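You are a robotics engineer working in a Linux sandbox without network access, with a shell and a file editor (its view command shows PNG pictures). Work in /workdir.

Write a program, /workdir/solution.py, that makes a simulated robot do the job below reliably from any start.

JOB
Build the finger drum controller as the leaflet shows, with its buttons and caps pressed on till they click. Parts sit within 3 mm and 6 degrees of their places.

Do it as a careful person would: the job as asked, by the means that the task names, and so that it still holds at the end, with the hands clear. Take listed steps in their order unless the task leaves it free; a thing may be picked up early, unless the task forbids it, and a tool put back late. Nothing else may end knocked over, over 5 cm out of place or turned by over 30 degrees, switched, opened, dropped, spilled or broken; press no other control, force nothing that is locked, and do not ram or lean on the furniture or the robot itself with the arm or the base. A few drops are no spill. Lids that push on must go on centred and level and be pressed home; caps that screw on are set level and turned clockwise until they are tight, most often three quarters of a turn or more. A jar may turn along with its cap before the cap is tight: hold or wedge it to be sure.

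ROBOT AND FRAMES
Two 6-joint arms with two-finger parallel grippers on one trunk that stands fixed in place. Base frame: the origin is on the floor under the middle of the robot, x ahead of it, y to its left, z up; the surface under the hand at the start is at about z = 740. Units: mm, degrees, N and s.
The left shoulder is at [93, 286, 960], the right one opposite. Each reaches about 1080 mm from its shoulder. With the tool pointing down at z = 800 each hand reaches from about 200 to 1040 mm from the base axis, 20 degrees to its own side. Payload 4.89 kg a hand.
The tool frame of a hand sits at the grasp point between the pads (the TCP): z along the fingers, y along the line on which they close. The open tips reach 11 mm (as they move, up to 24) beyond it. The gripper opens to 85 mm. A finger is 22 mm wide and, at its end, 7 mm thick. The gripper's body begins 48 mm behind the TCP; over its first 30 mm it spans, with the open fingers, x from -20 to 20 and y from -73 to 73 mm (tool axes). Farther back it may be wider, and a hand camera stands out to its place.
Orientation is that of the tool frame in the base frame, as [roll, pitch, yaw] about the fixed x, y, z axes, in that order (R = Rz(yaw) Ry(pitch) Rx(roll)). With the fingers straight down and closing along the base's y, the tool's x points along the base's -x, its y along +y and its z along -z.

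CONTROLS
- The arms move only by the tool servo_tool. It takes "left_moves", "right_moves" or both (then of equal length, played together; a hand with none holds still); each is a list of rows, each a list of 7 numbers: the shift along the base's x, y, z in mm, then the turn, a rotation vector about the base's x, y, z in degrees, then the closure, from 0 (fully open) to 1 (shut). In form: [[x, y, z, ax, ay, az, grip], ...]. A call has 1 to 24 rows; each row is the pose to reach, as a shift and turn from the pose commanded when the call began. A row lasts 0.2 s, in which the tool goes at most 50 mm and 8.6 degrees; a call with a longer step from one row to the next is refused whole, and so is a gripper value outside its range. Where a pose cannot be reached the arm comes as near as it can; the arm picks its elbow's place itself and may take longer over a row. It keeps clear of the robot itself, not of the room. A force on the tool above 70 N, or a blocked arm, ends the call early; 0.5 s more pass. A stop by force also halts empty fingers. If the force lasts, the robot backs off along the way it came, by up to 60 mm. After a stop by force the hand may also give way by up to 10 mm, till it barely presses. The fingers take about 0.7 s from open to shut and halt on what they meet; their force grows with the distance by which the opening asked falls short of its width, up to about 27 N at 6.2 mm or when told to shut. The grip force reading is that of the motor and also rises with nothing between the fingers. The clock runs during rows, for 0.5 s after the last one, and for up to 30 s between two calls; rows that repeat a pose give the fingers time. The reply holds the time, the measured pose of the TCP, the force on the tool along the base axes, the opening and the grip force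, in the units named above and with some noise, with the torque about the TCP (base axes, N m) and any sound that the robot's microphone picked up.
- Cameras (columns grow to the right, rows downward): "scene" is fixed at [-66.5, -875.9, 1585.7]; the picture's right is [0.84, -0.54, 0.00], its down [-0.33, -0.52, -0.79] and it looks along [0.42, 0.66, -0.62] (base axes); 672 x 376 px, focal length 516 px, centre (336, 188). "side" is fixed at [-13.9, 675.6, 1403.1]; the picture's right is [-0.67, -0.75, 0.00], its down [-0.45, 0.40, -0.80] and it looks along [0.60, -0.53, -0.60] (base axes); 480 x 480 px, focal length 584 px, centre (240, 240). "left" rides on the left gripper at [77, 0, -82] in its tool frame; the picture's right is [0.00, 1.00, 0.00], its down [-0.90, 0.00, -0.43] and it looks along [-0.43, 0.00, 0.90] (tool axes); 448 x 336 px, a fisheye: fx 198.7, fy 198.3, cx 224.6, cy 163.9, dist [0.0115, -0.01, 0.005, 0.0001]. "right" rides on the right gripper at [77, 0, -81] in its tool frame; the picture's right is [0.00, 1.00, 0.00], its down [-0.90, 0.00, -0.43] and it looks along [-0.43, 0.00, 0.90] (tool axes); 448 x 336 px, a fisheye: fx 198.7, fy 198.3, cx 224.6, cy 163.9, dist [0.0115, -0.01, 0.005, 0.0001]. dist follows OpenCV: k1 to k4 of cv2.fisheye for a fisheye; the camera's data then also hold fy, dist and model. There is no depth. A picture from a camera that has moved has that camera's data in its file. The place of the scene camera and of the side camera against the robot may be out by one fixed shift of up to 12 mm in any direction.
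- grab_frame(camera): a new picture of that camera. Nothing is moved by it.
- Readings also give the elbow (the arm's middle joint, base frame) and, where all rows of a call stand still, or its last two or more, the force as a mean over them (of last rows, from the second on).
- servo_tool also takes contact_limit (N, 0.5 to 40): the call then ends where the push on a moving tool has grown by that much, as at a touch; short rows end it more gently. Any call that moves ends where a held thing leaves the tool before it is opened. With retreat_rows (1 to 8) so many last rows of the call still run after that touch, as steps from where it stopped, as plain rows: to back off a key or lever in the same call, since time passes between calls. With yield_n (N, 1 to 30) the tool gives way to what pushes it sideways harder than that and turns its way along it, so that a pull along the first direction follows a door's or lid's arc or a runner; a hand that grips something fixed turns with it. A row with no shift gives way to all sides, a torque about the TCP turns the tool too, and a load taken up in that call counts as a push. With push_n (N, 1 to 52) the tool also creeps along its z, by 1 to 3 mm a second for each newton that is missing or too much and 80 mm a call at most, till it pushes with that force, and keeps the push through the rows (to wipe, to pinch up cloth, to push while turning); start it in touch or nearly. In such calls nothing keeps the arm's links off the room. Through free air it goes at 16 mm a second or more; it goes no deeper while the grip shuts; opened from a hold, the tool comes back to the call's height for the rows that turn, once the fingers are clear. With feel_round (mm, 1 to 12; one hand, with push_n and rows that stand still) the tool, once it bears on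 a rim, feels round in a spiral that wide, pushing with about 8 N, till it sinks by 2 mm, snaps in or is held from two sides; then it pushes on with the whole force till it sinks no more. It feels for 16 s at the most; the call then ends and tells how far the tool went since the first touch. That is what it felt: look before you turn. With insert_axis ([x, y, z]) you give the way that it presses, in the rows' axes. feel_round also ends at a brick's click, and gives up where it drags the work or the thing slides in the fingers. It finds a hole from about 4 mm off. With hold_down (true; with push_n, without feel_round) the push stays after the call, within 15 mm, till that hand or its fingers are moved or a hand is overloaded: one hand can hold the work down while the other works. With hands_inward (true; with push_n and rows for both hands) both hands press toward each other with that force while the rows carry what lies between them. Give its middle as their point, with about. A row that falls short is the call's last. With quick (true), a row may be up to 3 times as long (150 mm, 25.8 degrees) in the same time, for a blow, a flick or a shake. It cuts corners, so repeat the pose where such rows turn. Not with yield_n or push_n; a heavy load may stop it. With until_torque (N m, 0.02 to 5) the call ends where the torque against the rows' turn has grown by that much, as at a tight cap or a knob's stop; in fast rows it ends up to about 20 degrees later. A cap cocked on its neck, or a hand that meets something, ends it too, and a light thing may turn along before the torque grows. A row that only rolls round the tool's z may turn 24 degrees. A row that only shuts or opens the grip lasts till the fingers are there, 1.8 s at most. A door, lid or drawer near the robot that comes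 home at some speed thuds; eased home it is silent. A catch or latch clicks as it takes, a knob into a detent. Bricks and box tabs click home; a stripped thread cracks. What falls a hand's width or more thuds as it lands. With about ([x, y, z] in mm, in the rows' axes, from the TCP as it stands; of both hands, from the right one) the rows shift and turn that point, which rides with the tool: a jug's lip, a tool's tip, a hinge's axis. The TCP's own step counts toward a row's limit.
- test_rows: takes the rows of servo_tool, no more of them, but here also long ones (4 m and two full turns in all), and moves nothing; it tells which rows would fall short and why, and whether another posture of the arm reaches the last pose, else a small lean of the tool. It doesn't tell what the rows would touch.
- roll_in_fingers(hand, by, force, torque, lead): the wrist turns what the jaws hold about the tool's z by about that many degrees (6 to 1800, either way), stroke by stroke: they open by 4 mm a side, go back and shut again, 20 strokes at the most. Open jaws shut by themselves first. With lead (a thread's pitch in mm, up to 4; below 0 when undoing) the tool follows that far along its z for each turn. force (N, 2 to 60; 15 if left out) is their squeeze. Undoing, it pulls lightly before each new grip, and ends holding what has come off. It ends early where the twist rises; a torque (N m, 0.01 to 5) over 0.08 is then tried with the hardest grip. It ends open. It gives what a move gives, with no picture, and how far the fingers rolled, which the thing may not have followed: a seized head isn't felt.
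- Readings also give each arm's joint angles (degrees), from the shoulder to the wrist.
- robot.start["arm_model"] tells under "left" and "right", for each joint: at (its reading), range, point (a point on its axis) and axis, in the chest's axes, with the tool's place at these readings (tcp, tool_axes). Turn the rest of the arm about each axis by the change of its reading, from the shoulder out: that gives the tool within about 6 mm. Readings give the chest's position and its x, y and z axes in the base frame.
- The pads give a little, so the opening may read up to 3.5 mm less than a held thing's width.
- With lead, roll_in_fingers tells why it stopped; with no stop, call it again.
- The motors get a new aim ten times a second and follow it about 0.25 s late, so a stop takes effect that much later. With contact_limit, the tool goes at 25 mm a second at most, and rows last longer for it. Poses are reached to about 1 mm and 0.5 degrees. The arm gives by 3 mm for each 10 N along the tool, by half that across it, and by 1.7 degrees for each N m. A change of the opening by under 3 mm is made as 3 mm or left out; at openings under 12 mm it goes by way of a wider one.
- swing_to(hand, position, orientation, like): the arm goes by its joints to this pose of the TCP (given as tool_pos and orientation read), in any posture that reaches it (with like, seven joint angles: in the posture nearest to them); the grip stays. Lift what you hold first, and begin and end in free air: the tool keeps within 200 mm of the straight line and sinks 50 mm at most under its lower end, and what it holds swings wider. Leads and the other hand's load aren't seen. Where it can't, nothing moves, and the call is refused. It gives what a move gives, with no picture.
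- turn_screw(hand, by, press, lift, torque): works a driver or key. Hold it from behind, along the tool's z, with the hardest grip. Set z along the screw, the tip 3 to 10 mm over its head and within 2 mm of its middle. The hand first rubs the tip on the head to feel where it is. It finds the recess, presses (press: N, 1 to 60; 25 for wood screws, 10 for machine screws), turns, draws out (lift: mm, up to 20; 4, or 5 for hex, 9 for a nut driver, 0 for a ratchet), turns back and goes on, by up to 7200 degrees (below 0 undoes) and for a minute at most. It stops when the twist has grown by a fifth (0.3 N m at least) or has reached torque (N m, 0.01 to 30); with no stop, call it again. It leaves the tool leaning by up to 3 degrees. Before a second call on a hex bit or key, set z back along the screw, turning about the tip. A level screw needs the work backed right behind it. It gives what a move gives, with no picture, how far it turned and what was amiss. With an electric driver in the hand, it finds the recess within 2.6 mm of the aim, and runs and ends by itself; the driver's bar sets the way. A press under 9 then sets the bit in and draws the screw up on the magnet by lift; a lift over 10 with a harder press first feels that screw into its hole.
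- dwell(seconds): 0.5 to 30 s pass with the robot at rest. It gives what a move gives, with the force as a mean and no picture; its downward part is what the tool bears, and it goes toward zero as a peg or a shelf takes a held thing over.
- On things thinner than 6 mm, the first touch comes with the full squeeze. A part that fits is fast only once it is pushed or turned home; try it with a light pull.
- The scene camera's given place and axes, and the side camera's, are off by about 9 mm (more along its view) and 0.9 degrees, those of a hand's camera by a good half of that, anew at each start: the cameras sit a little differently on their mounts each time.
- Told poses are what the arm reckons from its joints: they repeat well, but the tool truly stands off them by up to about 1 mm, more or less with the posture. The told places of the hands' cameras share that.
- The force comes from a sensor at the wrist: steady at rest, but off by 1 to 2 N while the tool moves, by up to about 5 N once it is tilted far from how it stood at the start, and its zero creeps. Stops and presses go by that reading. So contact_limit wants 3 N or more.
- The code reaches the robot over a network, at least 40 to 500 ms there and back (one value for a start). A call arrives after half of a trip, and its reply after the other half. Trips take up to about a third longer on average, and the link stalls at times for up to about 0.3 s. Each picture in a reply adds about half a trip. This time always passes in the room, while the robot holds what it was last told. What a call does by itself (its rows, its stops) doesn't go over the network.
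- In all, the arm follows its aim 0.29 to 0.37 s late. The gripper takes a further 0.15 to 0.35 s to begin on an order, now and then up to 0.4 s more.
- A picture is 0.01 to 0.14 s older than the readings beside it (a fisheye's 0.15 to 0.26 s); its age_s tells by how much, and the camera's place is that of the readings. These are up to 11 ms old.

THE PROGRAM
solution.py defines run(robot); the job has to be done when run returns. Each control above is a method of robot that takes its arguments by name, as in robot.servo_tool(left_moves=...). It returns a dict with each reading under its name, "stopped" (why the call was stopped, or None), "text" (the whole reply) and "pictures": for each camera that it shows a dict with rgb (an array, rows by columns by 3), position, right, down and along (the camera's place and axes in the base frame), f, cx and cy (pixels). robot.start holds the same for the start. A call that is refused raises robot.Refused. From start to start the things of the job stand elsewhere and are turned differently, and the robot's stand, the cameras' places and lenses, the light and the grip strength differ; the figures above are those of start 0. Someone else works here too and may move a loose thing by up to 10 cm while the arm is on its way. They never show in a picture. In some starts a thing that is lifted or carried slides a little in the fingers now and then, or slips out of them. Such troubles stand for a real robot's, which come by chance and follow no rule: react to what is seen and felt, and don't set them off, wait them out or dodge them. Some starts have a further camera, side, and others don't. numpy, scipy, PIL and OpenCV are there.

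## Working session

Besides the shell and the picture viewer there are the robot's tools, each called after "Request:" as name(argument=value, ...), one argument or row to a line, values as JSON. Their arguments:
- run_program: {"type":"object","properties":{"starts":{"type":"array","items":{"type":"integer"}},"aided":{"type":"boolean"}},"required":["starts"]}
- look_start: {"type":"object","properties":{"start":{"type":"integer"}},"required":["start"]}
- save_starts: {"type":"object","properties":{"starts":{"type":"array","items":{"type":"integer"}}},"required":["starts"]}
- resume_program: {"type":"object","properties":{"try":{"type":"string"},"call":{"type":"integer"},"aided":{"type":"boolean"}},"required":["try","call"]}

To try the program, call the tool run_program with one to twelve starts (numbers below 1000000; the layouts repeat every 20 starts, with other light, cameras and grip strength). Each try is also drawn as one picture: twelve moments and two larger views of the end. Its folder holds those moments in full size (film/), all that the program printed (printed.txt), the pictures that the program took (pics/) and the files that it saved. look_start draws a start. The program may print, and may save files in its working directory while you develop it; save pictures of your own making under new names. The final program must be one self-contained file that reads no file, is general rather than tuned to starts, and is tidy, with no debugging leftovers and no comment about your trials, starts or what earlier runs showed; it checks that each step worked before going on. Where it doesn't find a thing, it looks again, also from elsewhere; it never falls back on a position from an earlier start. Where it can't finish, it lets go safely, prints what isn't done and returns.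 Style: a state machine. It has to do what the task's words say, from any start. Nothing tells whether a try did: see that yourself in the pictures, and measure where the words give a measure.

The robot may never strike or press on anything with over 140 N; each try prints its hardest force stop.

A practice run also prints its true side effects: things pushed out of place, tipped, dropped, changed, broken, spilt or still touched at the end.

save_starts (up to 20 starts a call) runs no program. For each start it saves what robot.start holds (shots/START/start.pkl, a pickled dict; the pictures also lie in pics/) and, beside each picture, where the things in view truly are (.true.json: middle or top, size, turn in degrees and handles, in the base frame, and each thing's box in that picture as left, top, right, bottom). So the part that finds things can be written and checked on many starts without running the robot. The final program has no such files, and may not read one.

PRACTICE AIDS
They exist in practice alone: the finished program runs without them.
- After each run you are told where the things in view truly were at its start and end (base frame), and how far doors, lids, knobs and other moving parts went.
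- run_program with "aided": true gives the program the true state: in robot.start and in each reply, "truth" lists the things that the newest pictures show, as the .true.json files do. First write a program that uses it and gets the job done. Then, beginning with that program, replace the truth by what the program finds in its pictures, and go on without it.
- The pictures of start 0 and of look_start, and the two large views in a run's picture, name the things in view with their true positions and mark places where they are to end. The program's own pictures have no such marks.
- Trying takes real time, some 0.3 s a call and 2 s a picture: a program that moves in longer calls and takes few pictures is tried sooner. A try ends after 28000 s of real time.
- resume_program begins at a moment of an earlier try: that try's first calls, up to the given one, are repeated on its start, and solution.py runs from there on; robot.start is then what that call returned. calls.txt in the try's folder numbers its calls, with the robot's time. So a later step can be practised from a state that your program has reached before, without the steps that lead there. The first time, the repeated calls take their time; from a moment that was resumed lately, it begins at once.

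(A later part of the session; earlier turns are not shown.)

Request:
run_program(
  starts=[210,211,212,213,214,215,216,217,218,219],
  aided=false,
)

```text
start 210: the program ran to its end; ended at 1112 s after 479 calls; force stops 0; side effects: none; picture: runs/026_start210/film.png
truly, at the start (base frame, mm): controller case middle [638.0, 75.0, 766.0], turned -90.0 degrees; green circuit board middle [643.0, -187.0, 766.0], turned -90.0 degrees; cream top panel middle [638.0, 340.0, 765.0], turned -90.0 degrees; red arcade button middle [385.0, 141.0, 753.0], turned -125.0 degrees; yellow arcade button middle [496.0, 512.0, 753.0], turned -16.0 degrees; blue arcade button middle [352.0, 204.0, 753.0], turned -80.0 degrees; blue arcade button middle [481.0, 248.0, 762.0], turned -140.0 degrees; red arcade button middle [375.0, 379.0, 753.0], turned 1.0 degrees; yellow arcade button middle [413.0, 299.0, 754.0], turned 105.0 degrees; silver encoder cap middle [399.0, 78.0, 748.0], turned 160.0 degrees; silver encoder cap middle [413.0, -87.0, 748.0], turned -113.0 degrees; silver encoder cap middle [380.0, -193.0, 748.0], turned -129.0 degrees; silver encoder cap middle [458.0, -158.0, 757.0], turned -27.0 degrees; orange fader cap middle [393.0, -253.0, 747.0], turned -81.0 degrees; teal band t-shirt middle [628.0, 669.0, 776.0], its own corners (two of the hem, then the upper outer ends) [[623.0, 748.0, 745.0], [631.0, 676.0, 745.0], [529.0, 619.0, 745.0], [704.0, 723.0, 745.0]], the middle of its top edge [605.0, 585.0, 749.0], 21% lying open; shirt basket middle [618.0, 672.0, 785.0], turned 180.0 degrees
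truly, at the end (base frame, mm): controller case middle [637.0, 76.0, 766.0], turned -90.0 degrees; green circuit board middle [637.0, 75.0, 776.0], turned -90.0 degrees; cream top panel middle [637.0, 75.0, 786.0], turned -90.0 degrees; red arcade button middle [587.0, 99.0, 780.0], turned -104.0 degrees; yellow arcade button middle [587.0, 51.0, 780.0], turned -102.0 degrees; blue arcade button middle [587.0, 147.0, 780.0], turned -59.0 degrees; blue arcade button middle [635.0, 51.0, 780.0], turned -123.0 degrees; red arcade button middle [635.0, 147.0, 780.0], turned 6.0 degrees; yellow arcade button middle [635.0, 99.0, 780.0], turned 120.0 degrees; silver encoder cap middle [689.0, 147.0, 791.0], turned -171.0 degrees; silver encoder cap middle [689.0, 99.0, 791.0], turned -86.0 degrees; silver encoder cap middle [689.0, 3.0, 791.0], turned -149.0 degrees; silver encoder cap middle [689.0, 51.0, 791.0], turned -42.0 degrees; orange fader cap middle [607.0, 3.0, 789.0], turned -90.0 degrees; cooler speed button middle [618.0, -632.0, 760.0], slid to -0.0 (shut 0.0, open 1.0); cooler cool button middle [648.0, -600.0, 760.0], slid to -0.0 (shut 0.0, open 1.0)
truly, parts that move: cooler power button slides from 0 (shut) to 1 (open) mm: -0 at the start, -0 to -0 on the way, -0 at the end; cooler speed button slides from 0 (shut) to 1 (open) mm: -0 at the start, -0 to -0 on the way, -0 at the end; cooler cool button slides from 0 (shut) to 1 (open) mm: -0 at the start, -0 to -0 on the way, -0 at the end; cooler swing button slides from 0 (shut) to 1 (open) mm: -0 at the start, -0 to -0 on the way, -0 at the end
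The controller is built.

start 211: the program ran to its end; ended at 975 s after 428 calls; force stops 0; side effects: none; picture: runs/026_start211/film.png
truly, at the start (base frame, mm): controller case middle [645.0, 16.0, 766.0], turned -89.0 degrees; green circuit board middle [653.0, -246.0, 766.0], turned -89.0 degrees; cream top panel middle [641.0, 281.0, 765.0], turned -89.0 degrees; red arcade button middle [526.0, 8.0, 762.0], turned 115.0 degrees; yellow arcade button middle [446.0, 356.0, 762.0], turned 106.0 degrees; blue arcade button middle [363.0, 84.0, 754.0], turned 80.0 degrees; blue arcade button middle [529.0, 118.0, 762.0], turned 9.0 degrees; red arcade button middle [310.0, 157.0, 753.0], turned -124.0 degrees; yellow arcade button middle [405.0, 200.0, 753.0], turned 113.0 degrees; silver encoder cap middle [485.0, -52.0, 757.0], turned -89.0 degrees; silver encoder cap middle [469.0, -131.0, 757.0], turned 72.0 degrees; silver encoder cap middle [513.0, -230.0, 757.0], turned 85.0 degrees; silver encoder cap middle [462.0, -244.0, 757.0], turned 139.0 degrees; orange fader cap middle [466.0, -319.0, 756.0], turned -93.0 degrees; grey project board middle [600.0, 15.0, 748.0], turned -89.0 degrees
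truly, at the end (base frame, mm): controller case middle [645.0, 16.0, 766.0], turned -89.0 degrees; green circuit board middle [645.0, 16.0, 776.0], turned -89.0 degrees; cream top panel middle [645.0, 16.0, 786.0], turned -89.0 degrees; red arcade button middle [642.0, 88.0, 780.0], turned 129.0 degrees; yellow arcade button middle [596.0, -8.0, 780.0], turned 105.0 degrees; blue arcade button middle [594.0, 88.0, 780.0], turned -94.0 degrees; blue arcade button middle [644.0, -8.0, 780.0], turned 25.0 degrees; red arcade button middle [595.0, 40.0, 780.0], turned -95.0 degrees; yellow arcade button middle [643.0, 40.0, 780.0], turned 119.0 degrees; silver encoder cap middle [696.0, 89.0, 791.0], turned -62.0 degrees; silver encoder cap middle [697.0, 41.0, 791.0], turned 58.0 degrees; silver encoder cap middle [698.0, -7.0, 791.0], turned 78.0 degrees; silver encoder cap middle [699.0, -55.0, 791.0], turned 122.0 degrees; orange fader cap middle [617.0, -56.0, 789.0], turned -89.0 degrees; teal band t-shirt middle [628.0, 619.0, 776.0], its own corners (two of the hem, then the upper outer ends) [[623.0, 698.0, 745.0], [631.0, 626.0, 745.0], [529.0, 569.0, 745.0], [704.0, 673.0, 745.0]], the middle of its top edge [604.0, 535.0, 749.0], 21% lying open; shirt basket middle [618.0, 622.0, 785.0], turned 180.0 degrees
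truly, parts that move: cooler speed button slides from 0 (shut) to 1 (open) mm: -0 at the start, -0 to -0 on the way, -0 at the end; cooler power button slides from 0 (shut) to 1 (open) mm: -0 at the start, -0 to -0 on the way, -0 at the end; cooler swing button slides from 0 (shut) to 1 (open) mm: -0 at the start, -0 to -0 on the way, -0 at the end
TAKE_SHEET: the left arm's move ended early: stopped in row 4 (left hand): the held thing left the tool; the commanded pose is now the measured one
SEAT_SHEET: the left arm's move ended early: stopped in row 7 (left hand): the held thing left the tool; the commanded pose is now the measured one
The controller is built.

start 212: the program ran to its end; ended at 1053 s after 486 calls; force stops 0; side effects: none; picture: runs/026_start212/film.png
truly, at the start (base frame, mm): controller case middle [688.0, 25.0, 766.0], turned -90.0 degrees; green circuit board middle [693.0, -237.0, 766.0], turned -90.0 degrees; cream top panel middle [688.0, 290.0, 765.0], turned -90.0 degrees; red arcade button middle [414.0, 291.0, 753.0], turned 111.0 degrees; yellow arcade button middle [408.0, 395.0, 753.0], turned -93.0 degrees; blue arcade button middle [577.0, 140.0, 762.0], turned 13.0 degrees; blue arcade button middle [470.0, 73.0, 753.0], turned -92.0 degrees; red arcade button middle [495.0, 322.0, 762.0], turned -161.0 degrees; yellow arcade button middle [572.0, 54.0, 762.0], turned -65.0 degrees; silver encoder cap middle [489.0, 3.0, 757.0], turned -55.0 degrees; silver encoder cap middle [575.0, 4.0, 757.0], turned 119.0 degrees; silver encoder cap middle [439.0, -233.0, 748.0], turned 101.0 degrees; silver encoder cap middle [420.0, -187.0, 748.0], turned -120.0 degrees; orange fader cap middle [458.0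, -318.0, 747.0], turned -19.0 degrees; teal band t-shirt middle [678.0, 619.0, 776.0], its own corners (two of the hem, then the upper outer ends) [[673.0, 698.0, 745.0], [681.0, 626.0, 745.0], [579.0, 569.0, 745.0], [754.0, 673.0, 745.0]], the middle of its top edge [654.0, 535.0, 749.0], 21% lying open; shirt basket middle [668.0, 622.0, 785.0], turned 180.0 degrees
truly, at the end (base frame, mm): controller case middle [687.0, 24.0, 766.0], turned -90.0 degrees; green circuit board middle [687.0, 25.0, 776.0], turned -90.0 degrees; cream top panel middle [687.0, 25.0, 786.0], turned -90.0 degrees; red arcade button middle [637.0, 49.0, 780.0], turned 124.0 degrees; yellow arcade button middle [637.0, 1.0, 780.0], turned -96.0 degrees; blue arcade button middle [685.0, 1.0, 780.0], turned 28.0 degrees; blue arcade button middle [637.0, 97.0, 780.0], turned -77.0 degrees; red arcade button middle [685.0, 97.0, 780.0], turned -161.0 degrees; yellow arcade button middle [685.0, 49.0, 780.0], turned -58.0 degrees; silver encoder cap middle [739.0, 49.0, 791.0], turned -49.0 degrees; silver encoder cap middle [739.0, 97.0, 791.0], turned 129.0 degrees; silver encoder cap middle [740.0, -47.0, 791.0], turned 90.0 degrees; silver encoder cap middle [739.0, 1.0, 791.0], turned -126.0 degrees; orange fader cap middle [658.0, -47.0, 789.0], turned -89.0 degrees; teal band t-shirt middle [678.0, 619.0, 776.0], its own corners (two of the hem, then the upper outer ends) [[673.0, 698.0, 745.0], [681.0, 626.0, 745.0], [579.0, 569.0, 745.0], [754.0, 673.0, 745.0]], the middle of its top edge [654.0, 535.0, 749.0], 21% lying open; shirt basket middle [668.0, 622.0, 785.0], turned 180.0 degrees
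truly, parts that move: cooler power button slides from 0 (shut) to 1 (open) mm: -0 at the start, -0 to -0 on the way, -0 at the end; cooler cool button slides from 0 (shut) to 1 (open) mm: -0 at the start, -0 to -0 on the way, -0 at the end
CHECK_SHEET: the circuit board does not lie flat in its place
SEAT_SHEET: the circuit board does not go in
SEAT_SHEET: the circuit board does not go in
The controller is built.

start 213: the program ran to its end; ended at 904 s after 426 calls; force stops 0; side effects: none; picture: runs/026_start213/film.png
truly, at the start (base frame, mm): controller case middle [738.0, 75.0, 766.0], turned -90.0 degrees; green circuit board middle [743.0, -187.0, 766.0], turned -90.0 degrees; cream top panel middle [738.0, 340.0, 765.0], turned -90.0 degrees; red arcade button middle [483.0, 169.0, 753.0], turned -157.0 degrees; yellow arcade button middle [551.0, 446.0, 762.0], turned -17.0 degrees; blue arcade button middle [606.0, 121.0, 762.0], turned -155.0 degrees; blue arcade button middle [620.0, 186.0, 762.0], turned 45.0 degrees; red arcade button middle [485.0, 228.0, 753.0], turned 79.0 degrees; yellow arcade button middle [430.0, 293.0, 753.0], turned -7.0 degrees; silver encoder cap middle [480.0, -10.0, 748.0], turned 54.0 degrees; silver encoder cap middle [641.0, -73.0, 757.0], turned 22.0 degrees; silver encoder cap middle [475.0, -122.0, 748.0], turned -102.0 degrees; silver encoder cap middle [479.0, -190.0, 748.0], turned 3.0 degrees; orange fader cap middle [517.0, -273.0, 751.0], turned 26.0 degrees; grey project board middle [693.0, 75.0, 748.0], turned -90.0 degrees; cooler swing button middle [777.0, -569.0, 760.0], slid to -0.0 (shut 0.0, open 1.0)
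truly, at the end (base frame, mm): controller case middle [738.0, 75.0, 766.0], turned -90.0 degrees; green circuit board middle [738.0, 75.0, 776.0], turned -90.0 degrees; cream top panel middle [739.0, 75.0, 786.0], turned -90.0 degrees; red arcade button middle [737.0, 147.0, 780.0], turned -145.0 degrees; yellow arcade button middle [689.0, 51.0, 780.0], turned -26.0 degrees; blue arcade button middle [737.0, 51.0, 780.0], turned -147.0 degrees; blue arcade button middle [689.0, 147.0, 780.0], turned 54.0 degrees; red arcade button middle [689.0, 99.0, 780.0], turned 99.0 degrees; yellow arcade button middle [737.0, 99.0, 780.0], turned 8.0 degrees; silver encoder cap middle [791.0, 99.0, 791.0], turned 75.0 degrees; silver encoder cap middle [791.0, 147.0, 791.0], turned 22.0 degrees; silver encoder cap middle [791.0, 51.0, 792.0], turned -114.0 degrees; silver encoder cap middle [790.0, 3.0, 791.0], turned -8.0 degrees; orange fader cap middle [708.0, 3.0, 789.0], turned 90.0 degrees; cooler power button middle [689.0, -663.0, 760.0], slid to -0.0 (shut 0.0, open 1.0); cooler speed button middle [718.0, -632.0, 760.0], slid to -0.0 (shut 0.0, open 1.0)
truly, parts that move: cooler swing button slides from 0 (shut) to 1 (open) mm: -0 at the start, -0 to -0 on the way, -0 at the end; cooler power button slides from 0 (shut) to 1 (open) mm: -0 at the start, -0 to -0 on the way, -0 at the end; cooler speed button slides from 0 (shut) to 1 (open) mm: -0 at the start, -0 to -0 on the way, -0 at the end; cooler cool button slides from 0 (shut) to 1 (open) mm: -0 at the start, -0 to -0 on the way, -0 at the end; seventh cooler louvre turns from 0 (shut) to 35 (open) degrees: 0 at the start, 0 to 0 on the way, 0 at the end
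INSERT: the left arm's move ended early: stopped in row 12 (left hand): the held thing left the tool; the commanded pose is now the measured one
The controller is built.

start 214: the program ran to its end; ended at 1006 s after 418 calls; force stops 0; side effects: none; picture: runs/026_start214/film.png
truly, at the start (base frame, mm): controller case middle [638.0, 25.0, 766.0], turned -90.0 degrees; green circuit board middle [643.0, -237.0, 766.0], turned -90.0 degrees; cream top panel middle [638.0, 290.0, 765.0], turned -90.0 degrees; red arcade button middle [338.0, 158.0, 753.0], turned -133.0 degrees; yellow arcade button middle [410.0, 398.0, 753.0], turned -169.0 degrees; blue arcade button middle [507.0, 141.0, 762.0], turned -25.0 degrees; blue arcade button middle [493.0, 8.0, 762.0], turned 44.0 degrees; red arcade button middle [364.0, 256.0, 753.0], turned 144.0 degrees; yellow arcade button middle [383.0, 116.0, 753.0], turned 165.0 degrees; silver encoder cap middle [452.0, -118.0, 757.0], turned 91.0 degrees; silver encoder cap middle [387.0, -164.0, 748.0], turned -92.0 degrees; silver encoder cap middle [492.0, -227.0, 757.0], turned 119.0 degrees; silver encoder cap middle [378.0, -222.0, 748.0], turned -11.0 degrees; orange fader cap middle [452.0, -300.0, 756.0], turned 51.0 degrees; teal band t-shirt middle [627.0, 619.0, 776.0], its own corners (two of the hem, then the upper outer ends) [[623.0, 698.0, 745.0], [631.0, 626.0, 745.0], [529.0, 570.0, 745.0], [704.0, 674.0, 745.0]], the middle of its top edge [604.0, 535.0, 749.0], 21% lying open; shirt basket middle [618.0, 622.0, 785.0], turned 180.0 degrees
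truly, at the end (base frame, mm): controller case middle [638.0, 25.0, 766.0], turned -90.0 degrees; green circuit board middle [638.0, 25.0, 776.0], turned -90.0 degrees; cream top panel middle [638.0, 25.0, 786.0], turned -90.0 degrees; red arcade button middle [636.0, 97.0, 780.0], turned -126.0 degrees; yellow arcade button middle [636.0, 49.0, 780.0], turned -166.0 degrees; blue arcade button middle [588.0, 97.0, 780.0], turned -10.0 degrees; blue arcade button middle [636.0, 1.0, 780.0], turned 57.0 degrees; red arcade button middle [588.0, 49.0, 780.0], turned 162.0 degrees; yellow arcade button middle [588.0, 1.0, 780.0], turned -2.0 degrees; silver encoder cap middle [690.0, 96.0, 792.0], turned 83.0 degrees; silver encoder cap middle [690.0, 0.0, 792.0], turned -99.0 degrees; silver encoder cap middle [690.0, 49.0, 791.0], turned 102.0 degrees; silver encoder cap middle [690.0, -47.0, 791.0], turned -16.0 degrees; orange fader cap middle [608.0, -47.0, 789.0], turned 90.0 degrees; teal band t-shirt middle [627.0, 619.0, 776.0], its own corners (two of the hem, then the upper outer ends) [[623.0, 698.0, 745.0], [631.0, 626.0, 745.0], [529.0, 570.0, 745.0], [704.0, 674.0, 745.0]], the middle of its top edge [604.0, 535.0, 749.0], 21% lying open; shirt basket middle [618.0, 622.0, 785.0], turned 180.0 degrees
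truly, parts that move: cooler speed button slides from 0 (shut) to 1 (open) mm: -0 at the start, -0 to -0 on the way, -0 at the end; cooler power button slides from 0 (shut) to 1 (open) mm: -0 at the start, -0 to -0 on the way, -0 at the end
The controller is built.

start 215: the program ran to its end; ended at 863 s after 415 calls; force stops 0; side effects: none; picture: runs/026_start215/film.png
truly, at the start (base frame, mm): controller case middle [700.0, -21.0, 766.0], turned -91.0 degrees; green circuit board middle [702.0, -283.0, 766.0], turned -91.0 degrees; cream top panel middle [703.0, 244.0, 765.0], turned -91.0 degrees; red arcade button middle [584.0, 85.0, 762.0], turned 180.0 degrees; yellow arcade button middle [432.0, 344.0, 753.0], turned 167.0 degrees; blue arcade button middle [553.0, 206.0, 762.0], turned -91.0 degrees; blue arcade button middle [489.0, 180.0, 754.0], turned -86.0 degrees; red arcade button middle [507.0, 226.0, 762.0], turned 15.0 degrees; yellow arcade button middle [487.0, 88.0, 754.0], turned 78.0 degrees; silver encoder cap middle [447.0, 2.0, 748.0], turned 13.0 degrees; silver encoder cap middle [417.0, -197.0, 748.0], turned -138.0 degrees; silver encoder cap middle [436.0, -260.0, 748.0], turned -172.0 degrees; silver encoder cap middle [510.0, -261.0, 757.0], turned 74.0 degrees; orange fader cap middle [439.0, -341.0, 747.0], turned 174.0 degrees; teal band t-shirt middle [677.0, 569.0, 776.0], its own corners (two of the hem, then the upper outer ends) [[673.0, 648.0, 745.0], [681.0, 576.0, 745.0], [579.0, 520.0, 745.0], [754.0, 624.0, 745.0]], the middle of its top edge [654.0, 485.0, 749.0], 21% lying open; shirt basket middle [668.0, 572.0, 785.0], turned 180.0 degrees
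truly, at the end (base frame, mm): controller case middle [700.0, -20.0, 766.0], turned -91.0 degrees; green circuit board middle [701.0, -21.0, 776.0], turned -91.0 degrees; cream top panel middle [701.0, -21.0, 786.0], turned -91.0 degrees; red arcade button middle [699.0, 51.0, 780.0], turned -166.0 degrees; yellow arcade button middle [699.0, 3.0, 780.0], turned 158.0 degrees; blue arcade button middle [698.0, -45.0, 780.0], turned -81.0 degrees; blue arcade button middle [651.0, 52.0, 780.0], turned -57.0 degrees; red arcade button middle [651.0, 4.0, 780.0], turned 30.0 degrees; yellow arcade button middle [650.0, -44.0, 780.0], turned 79.0 degrees; silver encoder cap middle [753.0, 51.0, 791.0], turned 46.0 degrees; silver encoder cap middle [752.0, -45.0, 791.0], turned -152.0 degrees; silver encoder cap middle [752.0, -93.0, 791.0], turned 178.0 degrees; silver encoder cap middle [753.0, 3.0, 791.0], turned 66.0 degrees; orange fader cap middle [670.0, -92.0, 789.0], turned 89.0 degrees; teal band t-shirt middle [677.0, 569.0, 776.0], its own corners (two of the hem, then the upper outer ends) [[673.0, 648.0, 745.0], [681.0, 576.0, 745.0], [579.0, 520.0, 745.0], [754.0, 624.0, 745.0]], the middle of its top edge [654.0, 485.0, 749.0], 21% lying open; shirt basket middle [668.0, 572.0, 785.0], turned 180.0 degrees
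truly, parts that move: cooler speed button slides from 0 (shut) to 1 (open) mm: -0 at the start, -0 to -0 on the way, -0 at the end
The controller is built.

start 216: the program ran to its end; ended at 1129 s after 517 calls; force stops 0; side effects: none; picture: runs/026_start216/film.png
truly, at the start (base frame, mm): controller case middle [646.0, 96.0, 766.0], turned -90.0 degrees; green circuit board middle [650.0, -166.0, 766.0], turned -90.0 degrees; cream top panel middle [647.0, 361.0, 765.0], turned -90.0 degrees; red arcade button middle [367.0, 184.0, 753.0], turned 160.0 degrees; yellow arcade button middle [394.0, 449.0, 753.0], turned 95.0 degrees; blue arcade button middle [418.0, 126.0, 753.0], turned 138.0 degrees; blue arcade button middle [500.0, 287.0, 762.0], turned -97.0 degrees; red arcade button middle [515.0, 185.0, 762.0], turned 157.0 degrees; yellow arcade button middle [395.0, 284.0, 753.0], turned 104.0 degrees; silver encoder cap middle [474.0, 34.0, 757.0], turned 57.0 degrees; silver encoder cap middle [456.0, -73.0, 757.0], turned 8.0 degrees; silver encoder cap middle [452.0, -158.0, 757.0], turned 139.0 degrees; silver encoder cap middle [388.0, -149.0, 748.0], turned -140.0 degrees; orange fader cap middle [415.0, -226.0, 747.0], turned 90.0 degrees; grey project board middle [601.0, 96.0, 748.0], turned -90.0 degrees; controller leaflet middle [886.0, 66.0, 873.0], turned -89.0 degrees
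truly, at the end (base frame, mm): controller case middle [644.0, 96.0, 766.0], turned -91.0 degrees; green circuit board middle [644.0, 96.0, 776.0], turned -91.0 degrees; cream top panel middle [644.0, 96.0, 786.0], turned -91.0 degrees; red arcade button middle [594.0, 121.0, 780.0], turned 165.0 degrees; yellow arcade button middle [593.0, 73.0, 780.0], turned 3.0 degrees; blue arcade button middle [641.0, 72.0, 780.0], turned 149.0 degrees; blue arcade button middle [595.0, 169.0, 780.0], turned -82.0 degrees; red arcade button middle [643.0, 168.0, 780.0], turned 162.0 degrees; yellow arcade button middle [642.0, 120.0, 780.0], turned 119.0 degrees; silver encoder cap middle [697.0, 167.0, 791.0], turned 56.0 degrees; silver encoder cap middle [697.0, 119.0, 791.0], turned 35.0 degrees; silver encoder cap middle [696.0, 72.0, 792.0], turned 130.0 degrees; silver encoder cap middle [696.0, 23.0, 791.0], turned -155.0 degrees; orange fader cap middle [614.0, 24.0, 789.0], turned 90.0 degrees; cooler speed button middle [618.0, -632.0, 760.0], slid to -0.0 (shut 0.0, open 1.0); teal band t-shirt middle [628.0, 669.0, 776.0], its own corners (two of the hem, then the upper outer ends) [[623.0, 748.0, 745.0], [631.0, 676.0, 745.0], [529.0, 619.0, 745.0], [704.0, 723.0, 745.0]], the middle of its top edge [605.0, 585.0, 749.0], 21% lying open
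truly, parts that move: cooler power button slides from 0 (shut) to 1 (open) mm: -0 at the start, -0 to -0 on the way, -0 at the end; cooler speed button slides from 0 (shut) to 1 (open) mm: -0 at the start, -0 to -0 on the way, -0 at the end; cooler swing button slides from 0 (shut) to 1 (open) mm: -0 at the start, -0 to -0 on the way, -0 at the end; cooler cool button slides from 0 (shut) to 1 (open) mm: -0 at the start, -0 to -0 on the way, -0 at the end
CHECK_SHEET: the circuit board does not lie flat in its place
SEAT_SHEET: the circuit board does not go in
INSPECT: the encoder cap is no longer where it was
The controller is built.

start 217: the program ran to its end; ended at 1082 s after 420 calls; force stops 0; side effects: none; picture: runs/026_start217/film.png
truly, at the start (base frame, mm): controller case middle [688.0, 125.0, 766.0], turned -90.0 degrees; green circuit board middle [693.0, -137.0, 766.0], turned -90.0 degrees; cream top panel middle [688.0, 390.0, 765.0], turned -90.0 degrees; red arcade button middle [389.0, 190.0, 753.0], turned 104.0 degrees; yellow arcade button middle [518.0, 560.0, 753.0], turned -14.0 degrees; blue arcade button middle [490.0, 333.0, 762.0], turned -36.0 degrees; blue arcade button middle [497.0, 283.0, 762.0], turned 172.0 degrees; red arcade button middle [495.0, 413.0, 762.0], turned -27.0 degrees; yellow arcade button middle [530.0, 218.0, 762.0], turned -159.0 degrees; silver encoder cap middle [498.0, -1.0, 757.0], turned 103.0 degrees; silver encoder cap middle [591.0, -35.0, 757.0], turned 153.0 degrees; silver encoder cap middle [408.0, -71.0, 748.0], turned 150.0 degrees; silver encoder cap middle [536.0, -70.0, 757.0], turned -90.0 degrees; orange fader cap middle [452.0, -156.0, 747.0], turned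 -170.0 degrees; grey project board middle [643.0, 125.0, 748.0], turned -90.0 degrees; teal band t-shirt middle [678.0, 719.0, 776.0], its own corners (two of the hem, then the upper outer ends) [[673.0, 798.0, 745.0], [681.0, 726.0, 745.0], [579.0, 669.0, 745.0], [754.0, 773.0, 745.0]], the middle of its top edge [655.0, 635.0, 749.0], 21% lying open
truly, at the end (base frame, mm): controller case middle [688.0, 125.0, 766.0], turned -90.0 degrees; green circuit board middle [688.0, 125.0, 776.0], turned -90.0 degrees; cream top panel middle [688.0, 125.0, 786.0], turned -90.0 degrees; red arcade button middle [638.0, 149.0, 780.0], turned 120.0 degrees; yellow arcade button middle [638.0, 101.0, 780.0], turned -158.0 degrees; blue arcade button middle [638.0, 197.0, 780.0], turned -44.0 degrees; blue arcade button middle [686.0, 101.0, 780.0], turned -173.0 degrees; red arcade button middle [686.0, 197.0, 780.0], turned -31.0 degrees; yellow arcade button middle [686.0, 149.0, 780.0], turned -142.0 degrees; silver encoder cap middle [740.0, 150.0, 791.0], turned 117.0 degrees; silver encoder cap middle [740.0, 198.0, 791.0], turned 167.0 degrees; silver encoder cap middle [741.0, 54.0, 792.0], turned 174.0 degrees; silver encoder cap middle [741.0, 102.0, 792.0], turned -69.0 degrees; orange fader cap middle [659.0, 53.0, 789.0], turned 90.0 degrees; cooler power button middle [639.0, -613.0, 760.0], slid to -0.0 (shut 0.0, open 1.0); cooler speed button middle [668.0, -582.0, 760.0], slid to -0.0 (shut 0.0, open 1.0)
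truly, parts that move: cooler power button slides from 0 (shut) to 1 (open) mm: -0 at the start, -0 to -0 on the way, -0 at the end; cooler speed button slides from 0 (shut) to 1 (open) mm: -0 at the start, -0 to -0 on the way, -0 at the end; cooler swing button slides from 0 (shut) to 1 (open) mm: -0 at the start, -0 to -0 on the way, -0 at the end; cooler cool button slides from 0 (shut) to 1 (open) mm: -0 at the start, -0 to -0 on the way, -0 at the end; seventh cooler louvre turns from 0 (shut) to 35 (open) degrees: 0 at the start, 0 to 0 on the way, 0 at the end
The controller is built.

start 218: the program ran to its end; ended at 1005 s after 465 calls; force stops 0; side effects: none; picture: runs/026_start218/film.png
truly, at the start (base frame, mm): controller case middle [800.0, 23.0, 766.0], turned -90.0 degrees; green circuit board middle [803.0, -239.0, 766.0], turned -90.0 degrees; cream top panel middle [802.0, 288.0, 765.0], turned -90.0 degrees; red arcade button middle [643.0, 237.0, 762.0], turned -104.0 degrees; yellow arcade button middle [504.0, 363.0, 753.0], turned -122.0 degrees; blue arcade button middle [488.0, 240.0, 753.0], turned 178.0 degrees; blue arcade button middle [564.0, 174.0, 753.0], turned -80.0 degrees; red arcade button middle [636.0, 189.0, 762.0], turned -87.0 degrees; yellow arcade button middle [512.0, 99.0, 753.0], turned -113.0 degrees; silver encoder cap middle [526.0, -21.0, 748.0], turned 90.0 degrees; silver encoder cap middle [695.0, -27.0, 757.0], turned -82.0 degrees; silver encoder cap middle [679.0, -386.0, 749.0], turned 14.0 degrees; silver encoder cap middle [521.0, -179.0, 748.0], turned -64.0 degrees; orange fader cap middle [590.0, -256.0, 752.0], turned 127.0 degrees; teal band t-shirt middle [778.0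, 619.0, 776.0], its own corners (two of the hem, then the upper outer ends) [[773.0, 698.0, 745.0], [781.0, 626.0, 745.0], [679.0, 569.0, 745.0], [854.0, 673.0, 745.0]], the middle of its top edge [754.0, 534.0, 749.0], 21% lying open; shirt basket middle [768.0, 622.0, 785.0], turned 180.0 degrees
truly, at the end (base frame, mm): controller case middle [800.0, 23.0, 766.0], turned -90.0 degrees; green circuit board middle [800.0, 23.0, 776.0], turned -90.0 degrees; cream top panel middle [801.0, 23.0, 786.0], turned -90.0 degrees; red arcade button middle [751.0, 48.0, 780.0], turned -93.0 degrees; yellow arcade button middle [751.0, 0.0, 780.0], turned -126.0 degrees; blue arcade button middle [751.0, 96.0, 780.0], turned -174.0 degrees; blue arcade button middle [799.0, -1.0, 780.0], turned -65.0 degrees; red arcade button middle [799.0, 95.0, 780.0], turned -77.0 degrees; yellow arcade button middle [799.0, 47.0, 780.0], turned -100.0 degrees; silver encoder cap middle [852.0, 47.0, 791.0], turned 114.0 degrees; silver encoder cap middle [853.0, 95.0, 791.0], turned -77.0 degrees; silver encoder cap middle [852.0, -49.0, 791.0], turned -102.0 degrees; silver encoder cap middle [852.0, -1.0, 791.0], turned -69.0 degrees; orange fader cap middle [770.0, -49.0, 789.0], turned 90.0 degrees
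truly, parts that move: cooler swing button slides from 0 (shut) to 1 (open) mm: -0 at the start, -0 to -0 on the way, -0 at the end; seventh cooler louvre turns from 0 (shut) to 35 (open) degrees: 0 at the start, 0 to 0 on the way, 0 at the end; cooler cool button slides from 0 (shut) to 1 (open) mm: -0 at the start, -0 to -0 on the way, -0 at the end; cooler speed button slides from 0 (shut) to 1 (open) mm: -0 at the start, -0 to -0 on the way, -0 at the end; sixth cooler louvre turns from 0 (shut) to 35 (open) degrees: 0 at the start, 0 to 0 on the way, 0 at the end; cooler power button slides from 0 (shut) to 1 (open) mm: -0 at the start, -0 to -0 on the way, -0 at the end
INSPECT: the encoder cap is no longer where it was
The controller is built.

start 219: the program ran to its end; ended at 975 s after 438 calls; force stops 0; side effects: none; picture: runs/026_start219/film.png
truly, at the start (base frame, mm): controller case middle [738.0, 75.0, 766.0], turned -90.0 degrees; green circuit board middle [743.0, -187.0, 766.0], turned -90.0 degrees; cream top panel middle [738.0, 340.0, 765.0], turned -90.0 degrees; red arcade button middle [457.0, 180.0, 753.0], turned 27.0 degrees; yellow arcade button middle [580.0, 435.0, 762.0], turned 56.0 degrees; blue arcade button middle [542.0, 381.0, 762.0], turned 95.0 degrees; blue arcade button middle [602.0, 231.0, 762.0], turned -169.0 degrees; red arcade button middle [540.0, 243.0, 762.0], turned 107.0 degrees; yellow arcade button middle [458.0, 247.0, 753.0], turned -88.0 degrees; silver encoder cap middle [572.0, 10.0, 757.0], turned -55.0 degrees; silver encoder cap middle [619.0, 38.0, 757.0], turned 75.0 degrees; silver encoder cap middle [514.0, -175.0, 749.0], turned 79.0 degrees; silver encoder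 cap middle [475.0, -167.0, 748.0], turned -119.0 degrees; orange fader cap middle [588.0, -305.0, 756.0], turned -14.0 degrees; grey project board middle [693.0, 75.0, 748.0], turned -90.0 degrees; teal band t-shirt middle [728.0, 669.0, 776.0], its own corners (two of the hem, then the upper outer ends) [[723.0, 748.0, 745.0], [731.0, 676.0, 745.0], [629.0, 619.0, 745.0], [804.0, 723.0, 745.0]], the middle of its top edge [705.0, 584.0, 749.0], 21% lying open
truly, at the end (base frame, mm): controller case middle [738.0, 75.0, 766.0], turned -90.0 degrees; green circuit board middle [738.0, 74.0, 776.0], turned -90.0 degrees; cream top panel middle [738.0, 74.0, 786.0], turned -90.0 degrees; red arcade button middle [688.0, 98.0, 780.0], turned 36.0 degrees; yellow arcade button middle [688.0, 50.0, 780.0], turned 59.0 degrees; blue arcade button middle [688.0, 146.0, 780.0], turned 91.0 degrees; blue arcade button middle [736.0, 50.0, 780.0], turned -161.0 degrees; red arcade button middle [736.0, 146.0, 780.0], turned 121.0 degrees; yellow arcade button middle [736.0, 98.0, 780.0], turned -77.0 degrees; silver encoder cap middle [790.0, 98.0, 791.0], turned -37.0 degrees; silver encoder cap middle [791.0, 146.0, 791.0], turned 91.0 degrees; silver encoder cap middle [790.0, 2.0, 791.0], turned 47.0 degrees; silver encoder cap middle [790.0, 50.0, 792.0], turned -132.0 degrees; orange fader cap middle [708.0, 3.0, 789.0], turned -90.0 degrees; cooler power button middle [689.0, -663.0, 760.0], slid to -0.0 (shut 0.0, open 1.0); cooler speed button middle [718.0, -632.0, 760.0], slid to -0.0 (shut 0.0, open 1.0)
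truly, parts that move: cooler power button slides from 0 (shut) to 1 (open) mm: -0 at the start, -0 to -0 on the way, -0 at the end; cooler speed button slides from 0 (shut) to 1 (open) mm: -0 at the start, -0 to -0 on the way, -0 at the end; cooler swing button slides from 0 (shut) to 1 (open) mm: -0 at the start, -0 to -0 on the way, -0 at the end; cooler cool button slides from 0 (shut) to 1 (open) mm: -0 at the start, -0 to -0 on the way, -0 at the end; seventh cooler louvre turns from 0 (shut) to 35 (open) degrees: 0 at the start, 0 to 0 on the way, 0 at the end
INSPECT: the encoder cap is no longer where it was
INSERT: the right arm's move ended early: stopped in row 10 (right hand): the held thing left the tool; the commanded pose is now the measured one
The controller is built.
```

```bash
cd /workdir; for r in 212 216; do echo "#### $r"; awk '/== FIND_CASE/{f=1} /measure top panel/{exit} f' runs/026_start$r/log.txt | cut -c1-120 | head -100; done
```

```text
#### 212
  == FIND_CASE #50 cpu 67
  measure case [688.91  25.74 783.51] -89.59 0.00 0.77
  == TAKE_SHEET #54 cpu 72
  measure circuit board [ 693.63 -236.86  751.08] -89.54 0.53 0.98
  seated? [262.63   2.83 -10.13] [0.43 0.31 0.05]
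  measure case [688.73  25.67 783.18] -89.57 0.00 0.77
  before grasp [ 694.17 -237.26  751.09] -89.55 0.96
  hold [-1.92 21.9  25.96] 14.00
  == SEAT_SHEET #68 cpu 79
  in hand [0.38 0.98 0.1 ] [0.18 0.24 0.29] 0.88
  in hand [ 0.06  0.05 -0.23] [-0.13  0.16 -0.05] 0.92
  in hand [ 0.03 -0.02 -0.11] [-0.   -0.02 -0.  ] 0.87
     case [ 0.09 -0.32 -0.  ] 0.08 0.72
     #76 [709.7, 22.8, 787.0] [0.1, -0.3, 0.4] 14.00 TOUCH
  in hand [-0.09 -0.06  0.01] [-0.08  0.14  0.04] 0.72
     case [-0.43 -0.21 -0.  ] -0.08 0.68
  seated? [ 0.    0.25 -0.27] [-0.23  0.19  0.17]
  seated? [ 0.    0.25 -0.27] [-0.23  0.19  0.17]
  == CHECK_SHEET #79 cpu 80
  measure case [686.6   22.28 776.55] -89.56 0.00 0.82
  measure circuit board [688.89  25.37 760.59] -89.39 0.44 0.72
  seated? [-3.08  2.32  6.34] [0.2  0.39 0.18]
  !!!! Fault('the circuit board does not lie flat in its place')
  == RECOVER #83 cpu 102
  == TAKE_SHEET #85 cpu 102
  measure circuit board [688.75  25.55 760.55] -89.37 0.43 0.72
  seated? [-3.26  2.18  6.3 ] [0.34 0.27 0.19]
  before grasp [688.63  25.34 760.46] -89.37 0.75
  hold [-2.24 21.85 26.36] 14.00
  == SEAT_SHEET #95 cpu 103
  in hand [0.43 0.69 0.52] [ 0.13  0.39 -0.09] 0.93
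  in hand [ 0.09 -0.03 -0.  ] [-0.03  0.01  0.01] 0.93
     #100 [707.5, 20.6, 793.8] [0.3, 0.4, 0.5] 14.00 TOUCH
  in hand [-0.01 -0.02 -0.13] [ 0.02 -0.01  0.1 ] 0.79
     case [-1.01  0.04  0.  ] 0.10 0.68
  seated? [-0.43  1.09 13.55] [-0.31  0.23  0.28]
     #102 [709.0, 22.4, 789.3] [7.3, -3.1, 7.1] 14.00 the right tool went since the first touch: [1.1, 1.7, -4.4]
  in hand [-0.17 -0.35  0.6 ] [-0.55  0.93  0.67] 0.71
     case [-0.68  0.07  0.  ] -0.03 0.64
  seated? [-2.52  2.33 10.07] [-2.49  0.9   0.74]
  in hand [ 0.07  0.13 -0.03] [-0.01 -0.06 -0.27] 0.91
     #107 [705.6, 19.9, 793.8] [0.5, 0.2, 0.2] 14.00 TOUCH
  in hand [-0.02  0.08 -0.12] [ 0.05 -0.14 -0.04] 0.71
     case [ 0.25  0.37 -0.  ] 0.02 0.68
  seated? [ 0.1  -0.27 13.55] [-0.06  0.28  0.03]
     #109 [708.0, 21.9, 789.4] [0.2, -2.4, 8.1] 14.00 the right tool went since the first touch: [2.4, 1.7, -4.2]
  in hand [ 0.03 -0.01  0.23] [-0.76  0.21 -0.26] 0.71
     case [-0.91 -0.41  0.  ] 0.05 0.62
  seated? [-2.26  2.63 10.01] [-1.51  1.59  1.31]
  !!!! Fault('the circuit board does not go in')
  == RECOVER #111 cpu 104
     #115 [714.5, -240.5, 777.2] [-0.5, 0.2, 0.5] 14.00 TOUCH
  == FIND_CASE #117 cpu 104
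  measure case [686.22  22.43 776.28] -89.45 0.00 0.66
  == TAKE_SHEET #121 cpu 110
  measure circuit board [ 693.78 -237.64  751.11] -89.79 0.52 0.98
  seated? [260.13   5.05  -2.87] [ 0.49  0.16 -0.34]
  measure case [686.16  22.26 777.01] -89.52 0.00 0.68
  before grasp [ 693.83 -237.63  751.01] -89.80 0.96
  hold [-2.7  21.4  26.06] 14.00
  == SEAT_SHEET #135 cpu 116
  in hand [0.01 0.22 0.13] [0.25 0.35 0.16] 0.88
  in hand [ 0.08  0.07 -0.26] [-0.14  0.1  -0.02] 0.94
     #140 [707.2, 20.0, 794.0] [0.5, 0.5, -0.3] 14.00 TOUCH
  in hand [-0.06  0.02 -0.09] [ 0.04 -0.03  0.07] 0.83
     case [0.12 0.27 0.01] 0.07 0.71
  seated? [ 0.14  0.06 12.93] [-0.33  0.19 -0.17]
     #142 [709.2, 23.9, 787.6] [-0.9, -2.7, -0.3] 14.00 the right tool went since the first touch: [1.8, 3.8, -6.5] stop
  in hand [-0.12 -0.22  0.96] [2.17 1.12 0.46] 0.79
     case [ 0.34 -0.85  0.01] 0.05 0.40
  seated? [-2.41  2.33  6.66] [-0.34 -0.19 -0.4 ]
  in hand [0.15 0.06 0.05] [-0.05  0.11 -0.07] 0.92
     #147 [707.2, 21.0, 793.8] [-0.2, -0.4, 0.4] 14.00 TOUCH
  in hand [-0.09  0.05 -0.08] [ 0.04 -0.04 -0.09] 0.81
     case [ 0.07 -0.15  0.01] 0.03 0.84
  seated? [-0.27  0.36 13.15] [-0.11  0.34 -0.04]
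     #149 [707.9, 23.3, 789.6] [-1.0, 1.0, 7.1] 14.00 the right tool went since the first touch: [0.7, 2.2, -4.3]
  in hand [-0.11  0.2   0.45] [ 0.57  0.75 -0.38] 0.74
     case [-0.05 -0.39  0.01] -0.06 0.44
  seated? [-2.03  0.35  9.46] [-2.23  1.14  1.22]
  !!!! Fault('the circuit board does not go in')
  == RECOVER #151 cpu 117
     #155 [713.8, -239.8, 778.0] [-0.3, 0.1, -1.0] 14.00 TOUCH
  == FIND_CASE #157 cpu 117
  measure case [688.14  25.58 783.59] -89.60 0.00 0.77
  == TAKE_SHEET #161 cpu 123
  measure circuit board [ 693.42 -238.35  751.1 ] -89.37 0.61 0.98
  seated? [263.96   3.43 -10.19] [0.54 0.29 0.23]
  measure case [688.34  25.43 783.45] -89.59 0.00 0.81
  before grasp [ 693.69 -238.44  750.87] -89.38 0.96
  hold [-2.26 21.8  26.34] 14.00
  == SEAT_SHEET #175 cpu 130
  in hand [0.37 0.62 0.14] [0.25 0.26 0.07] 0.88
  in hand [ 0.06  0.07 -0.29] [-0.13  0.18 -0.03] 0.94
  in hand [-0.03 -0.   -0.09] [-0.07 -0.02  0.03] 0.88
     case [-0.24 -0.42 -0.  ] 0.03 0.61
     #183 [709.5, 22.7, 788.2] [-0.2, 0.2, -0.5] 14.00 TOUCH
  in hand [-0.04 -0.04 -0.01] [0.08 0.11 0.03] 0.72
     case [-0.34 -0.2  -0.  ] -0.05 0.68
  seated? [-0.29  0.43  0.09] [-0.19 -0.15 -0.17]
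#### 216
  == FIND_CASE #50 cpu 68
  measure case [645.73  94.89 782.76] -90.28 0.00 0.90
  == TAKE_SHEET #55 cpu 75
  measure circuit board [ 650.02 -166.58  750.18] -90.53 0.31 0.99
  seated? [261.45   5.57 -10.27] [ 0.27  0.16 -0.25]
  measure case [645.97  95.82 782.35] -90.52 0.00 0.84
  before grasp [ 649.68 -166.05  750.05] -90.55 1.00
  hold [-3.   22.36 26.02] 14.00
  == SEAT_SHEET #70 cpu 81
  in hand [0.52 0.03 0.11] [0.11 0.43 0.08] 0.90
  in hand [-0.09 -0.08  0.12] [ 0.03 -0.08  0.  ] 0.95
  in hand [-0.07  0.01  0.13] [ 0.01  0.14 -0.01] 0.89
     case [-0.14 -0.23 -0.  ] 0.07 0.83
     #78 [667.5, 93.1, 785.9] [0.3, 0.3, -0.2] 14.00 TOUCH
  in hand [-0.18  0.02 -0.04] [-0.12 -0.14  0.01] 0.78
     case [-0.22 -0.18 -0.  ] -0.06 0.80
  seated? [-0.61 -0.43  0.18] [-0.07  0.16  0.07]
  seated? [-0.61 -0.43  0.18] [-0.07  0.16  0.07]
  == CHECK_SHEET #81 cpu 82
  measure case [643.61  92.48 775.91] -90.51 0.00 0.89
  measure circuit board [645.46  95.99 760.15] -90.54 0.28 0.72
  seated? [-3.53  1.81  6.55] [ 0.28  0.07 -0.03]
  !!!! Fault('the circuit board does not lie flat in its place')
  == RECOVER #85 cpu 104
  == TAKE_SHEET #87 cpu 104
  measure circuit board [645.12  95.44 759.8 ] -90.30 0.33 0.71
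  seated? [-2.97  1.48  6.19] [ 0.27 -0.19  0.21]
  before grasp [645.06  95.15 759.84] -90.30 0.86
  hold [  3.03 -21.75  26.47] 14.00
  == SEAT_SHEET #98 cpu 104
  in hand [-0.56 -0.09  0.65] [-0.31 -0.48 -0.09] 0.93
  in hand [-0.15 -0.01  0.09] [ 0.01 -0.21 -0.02] 0.93
     #103 [667.0, 89.5, 793.4] [-0.6, 0.2, 1.1] 14.00 TOUCH
  in hand [ 0.04 -0.02 -0.06] [-0.02  0.07  0.04] 0.88
     case [ 0.15 -0.    0.  ] 0.32 0.57
  seated? [ 0.03  0.55 13.82] [-0.03 -0.09 -0.37]
     #105 [667.4, 90.5, 786.1] [0.2, 0.4, 1.6] 14.00 the left tool went since the first touch: [0.0, 1.0, -6.6] stopped 
  in hand [-0.1  -0.29 -0.17] [-1.84 -0.83  0.01] 0.88
     case [ 0.03 -0.    0.  ] 0.18 0.51
  seated? [-1.57  0.81  6.25] [ 1.17  0.11 -0.23]
  in hand [0.16 0.08 0.18] [-0.03  0.2   0.02] 0.93
     #110 [667.2, 89.0, 793.0] [-0.1, 0.4, 0.2] 14.00 TOUCH
  in hand [-0.21 -0.06  0.04] [-0.02 -0.22 -0.04] 0.91
     case [-0.28  0.    0.01] 0.17 0.57
  seated? [-0.26  0.1  14.35] [ 0.14  0.01 -0.26]
     #112 [667.0, 90.1, 785.8] [-0.2, 0.9, 1.4] 14.00 the left tool went since the first touch: [-0.3, 1.1, -6.3] stoppe
  in hand [ 0.09 -0.11 -0.09] [-0.32  0.29 -0.1 ] 0.90
     case [-0.14  0.    0.  ] 0.23 0.52
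  seated? [-1.44  0.75  6.28] [ 1.    0.09 -0.14]
  !!!! Fault('the circuit board does not go in')
  == RECOVER #114 cpu 105
     #118 [673.8, -170.8, 776.2] [-0.3, -0.4, -0.1] 14.00 TOUCH
  == FIND_CASE #120 cpu 105
  measure case [645.4   94.91 782.49] -90.43 0.00 0.85
  == TAKE_SHEET #124 cpu 111
  measure circuit board [ 652.07 -165.43  750.08] -90.63 0.38 0.98
  seated? [260.28   8.64 -10.11] [ 0.31  0.21 -0.2 ]
  measure case [645.53  95.26 782.37] -90.58 0.00 0.85
  before grasp [ 651.97 -165.16  750.19] -90.66 1.00
  hold [-2.63 21.89 26.37] 14.00
  == SEAT_SHEET #139 cpu 117
  in hand [-0.02  0.37 -0.01] [0.07 0.67 0.1 ] 0.88
  in hand [-0.12 -0.12  0.14] [ 0.1  -0.21  0.07] 0.94
  in hand [0.04 0.09 0.12] [-0.02  0.22 -0.02] 0.88
     case [-0.09  0.   -0.  ] -0.06 0.82
     #147 [667.6, 92.8, 786.4] [-0.2, -0.1, -0.4] 14.00 TOUCH
  in hand [-0.08 -0.09 -0.06] [ 0.05 -0.13  0.03] 0.75
     case [-0.11 -0.06 -0.  ] 0.03 0.80
  seated? [-0.56  0.21  0.21] [-0.19  0.23  0.03]
  seated? [-0.56  0.21  0.21] [-0.19  0.23  0.03]
  == CHECK_SHEET #150 cpu 118
  measure case [645.62  95.61 782.64] -90.58 0.00 0.79
  measure circuit board [645.68  95.78 760.27] -90.52 0.30 0.73
  seated? [-0.17  0.06 -0.07] [0.29 0.05 0.07]
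  == TAKE_SHEET #154 cpu 118
```

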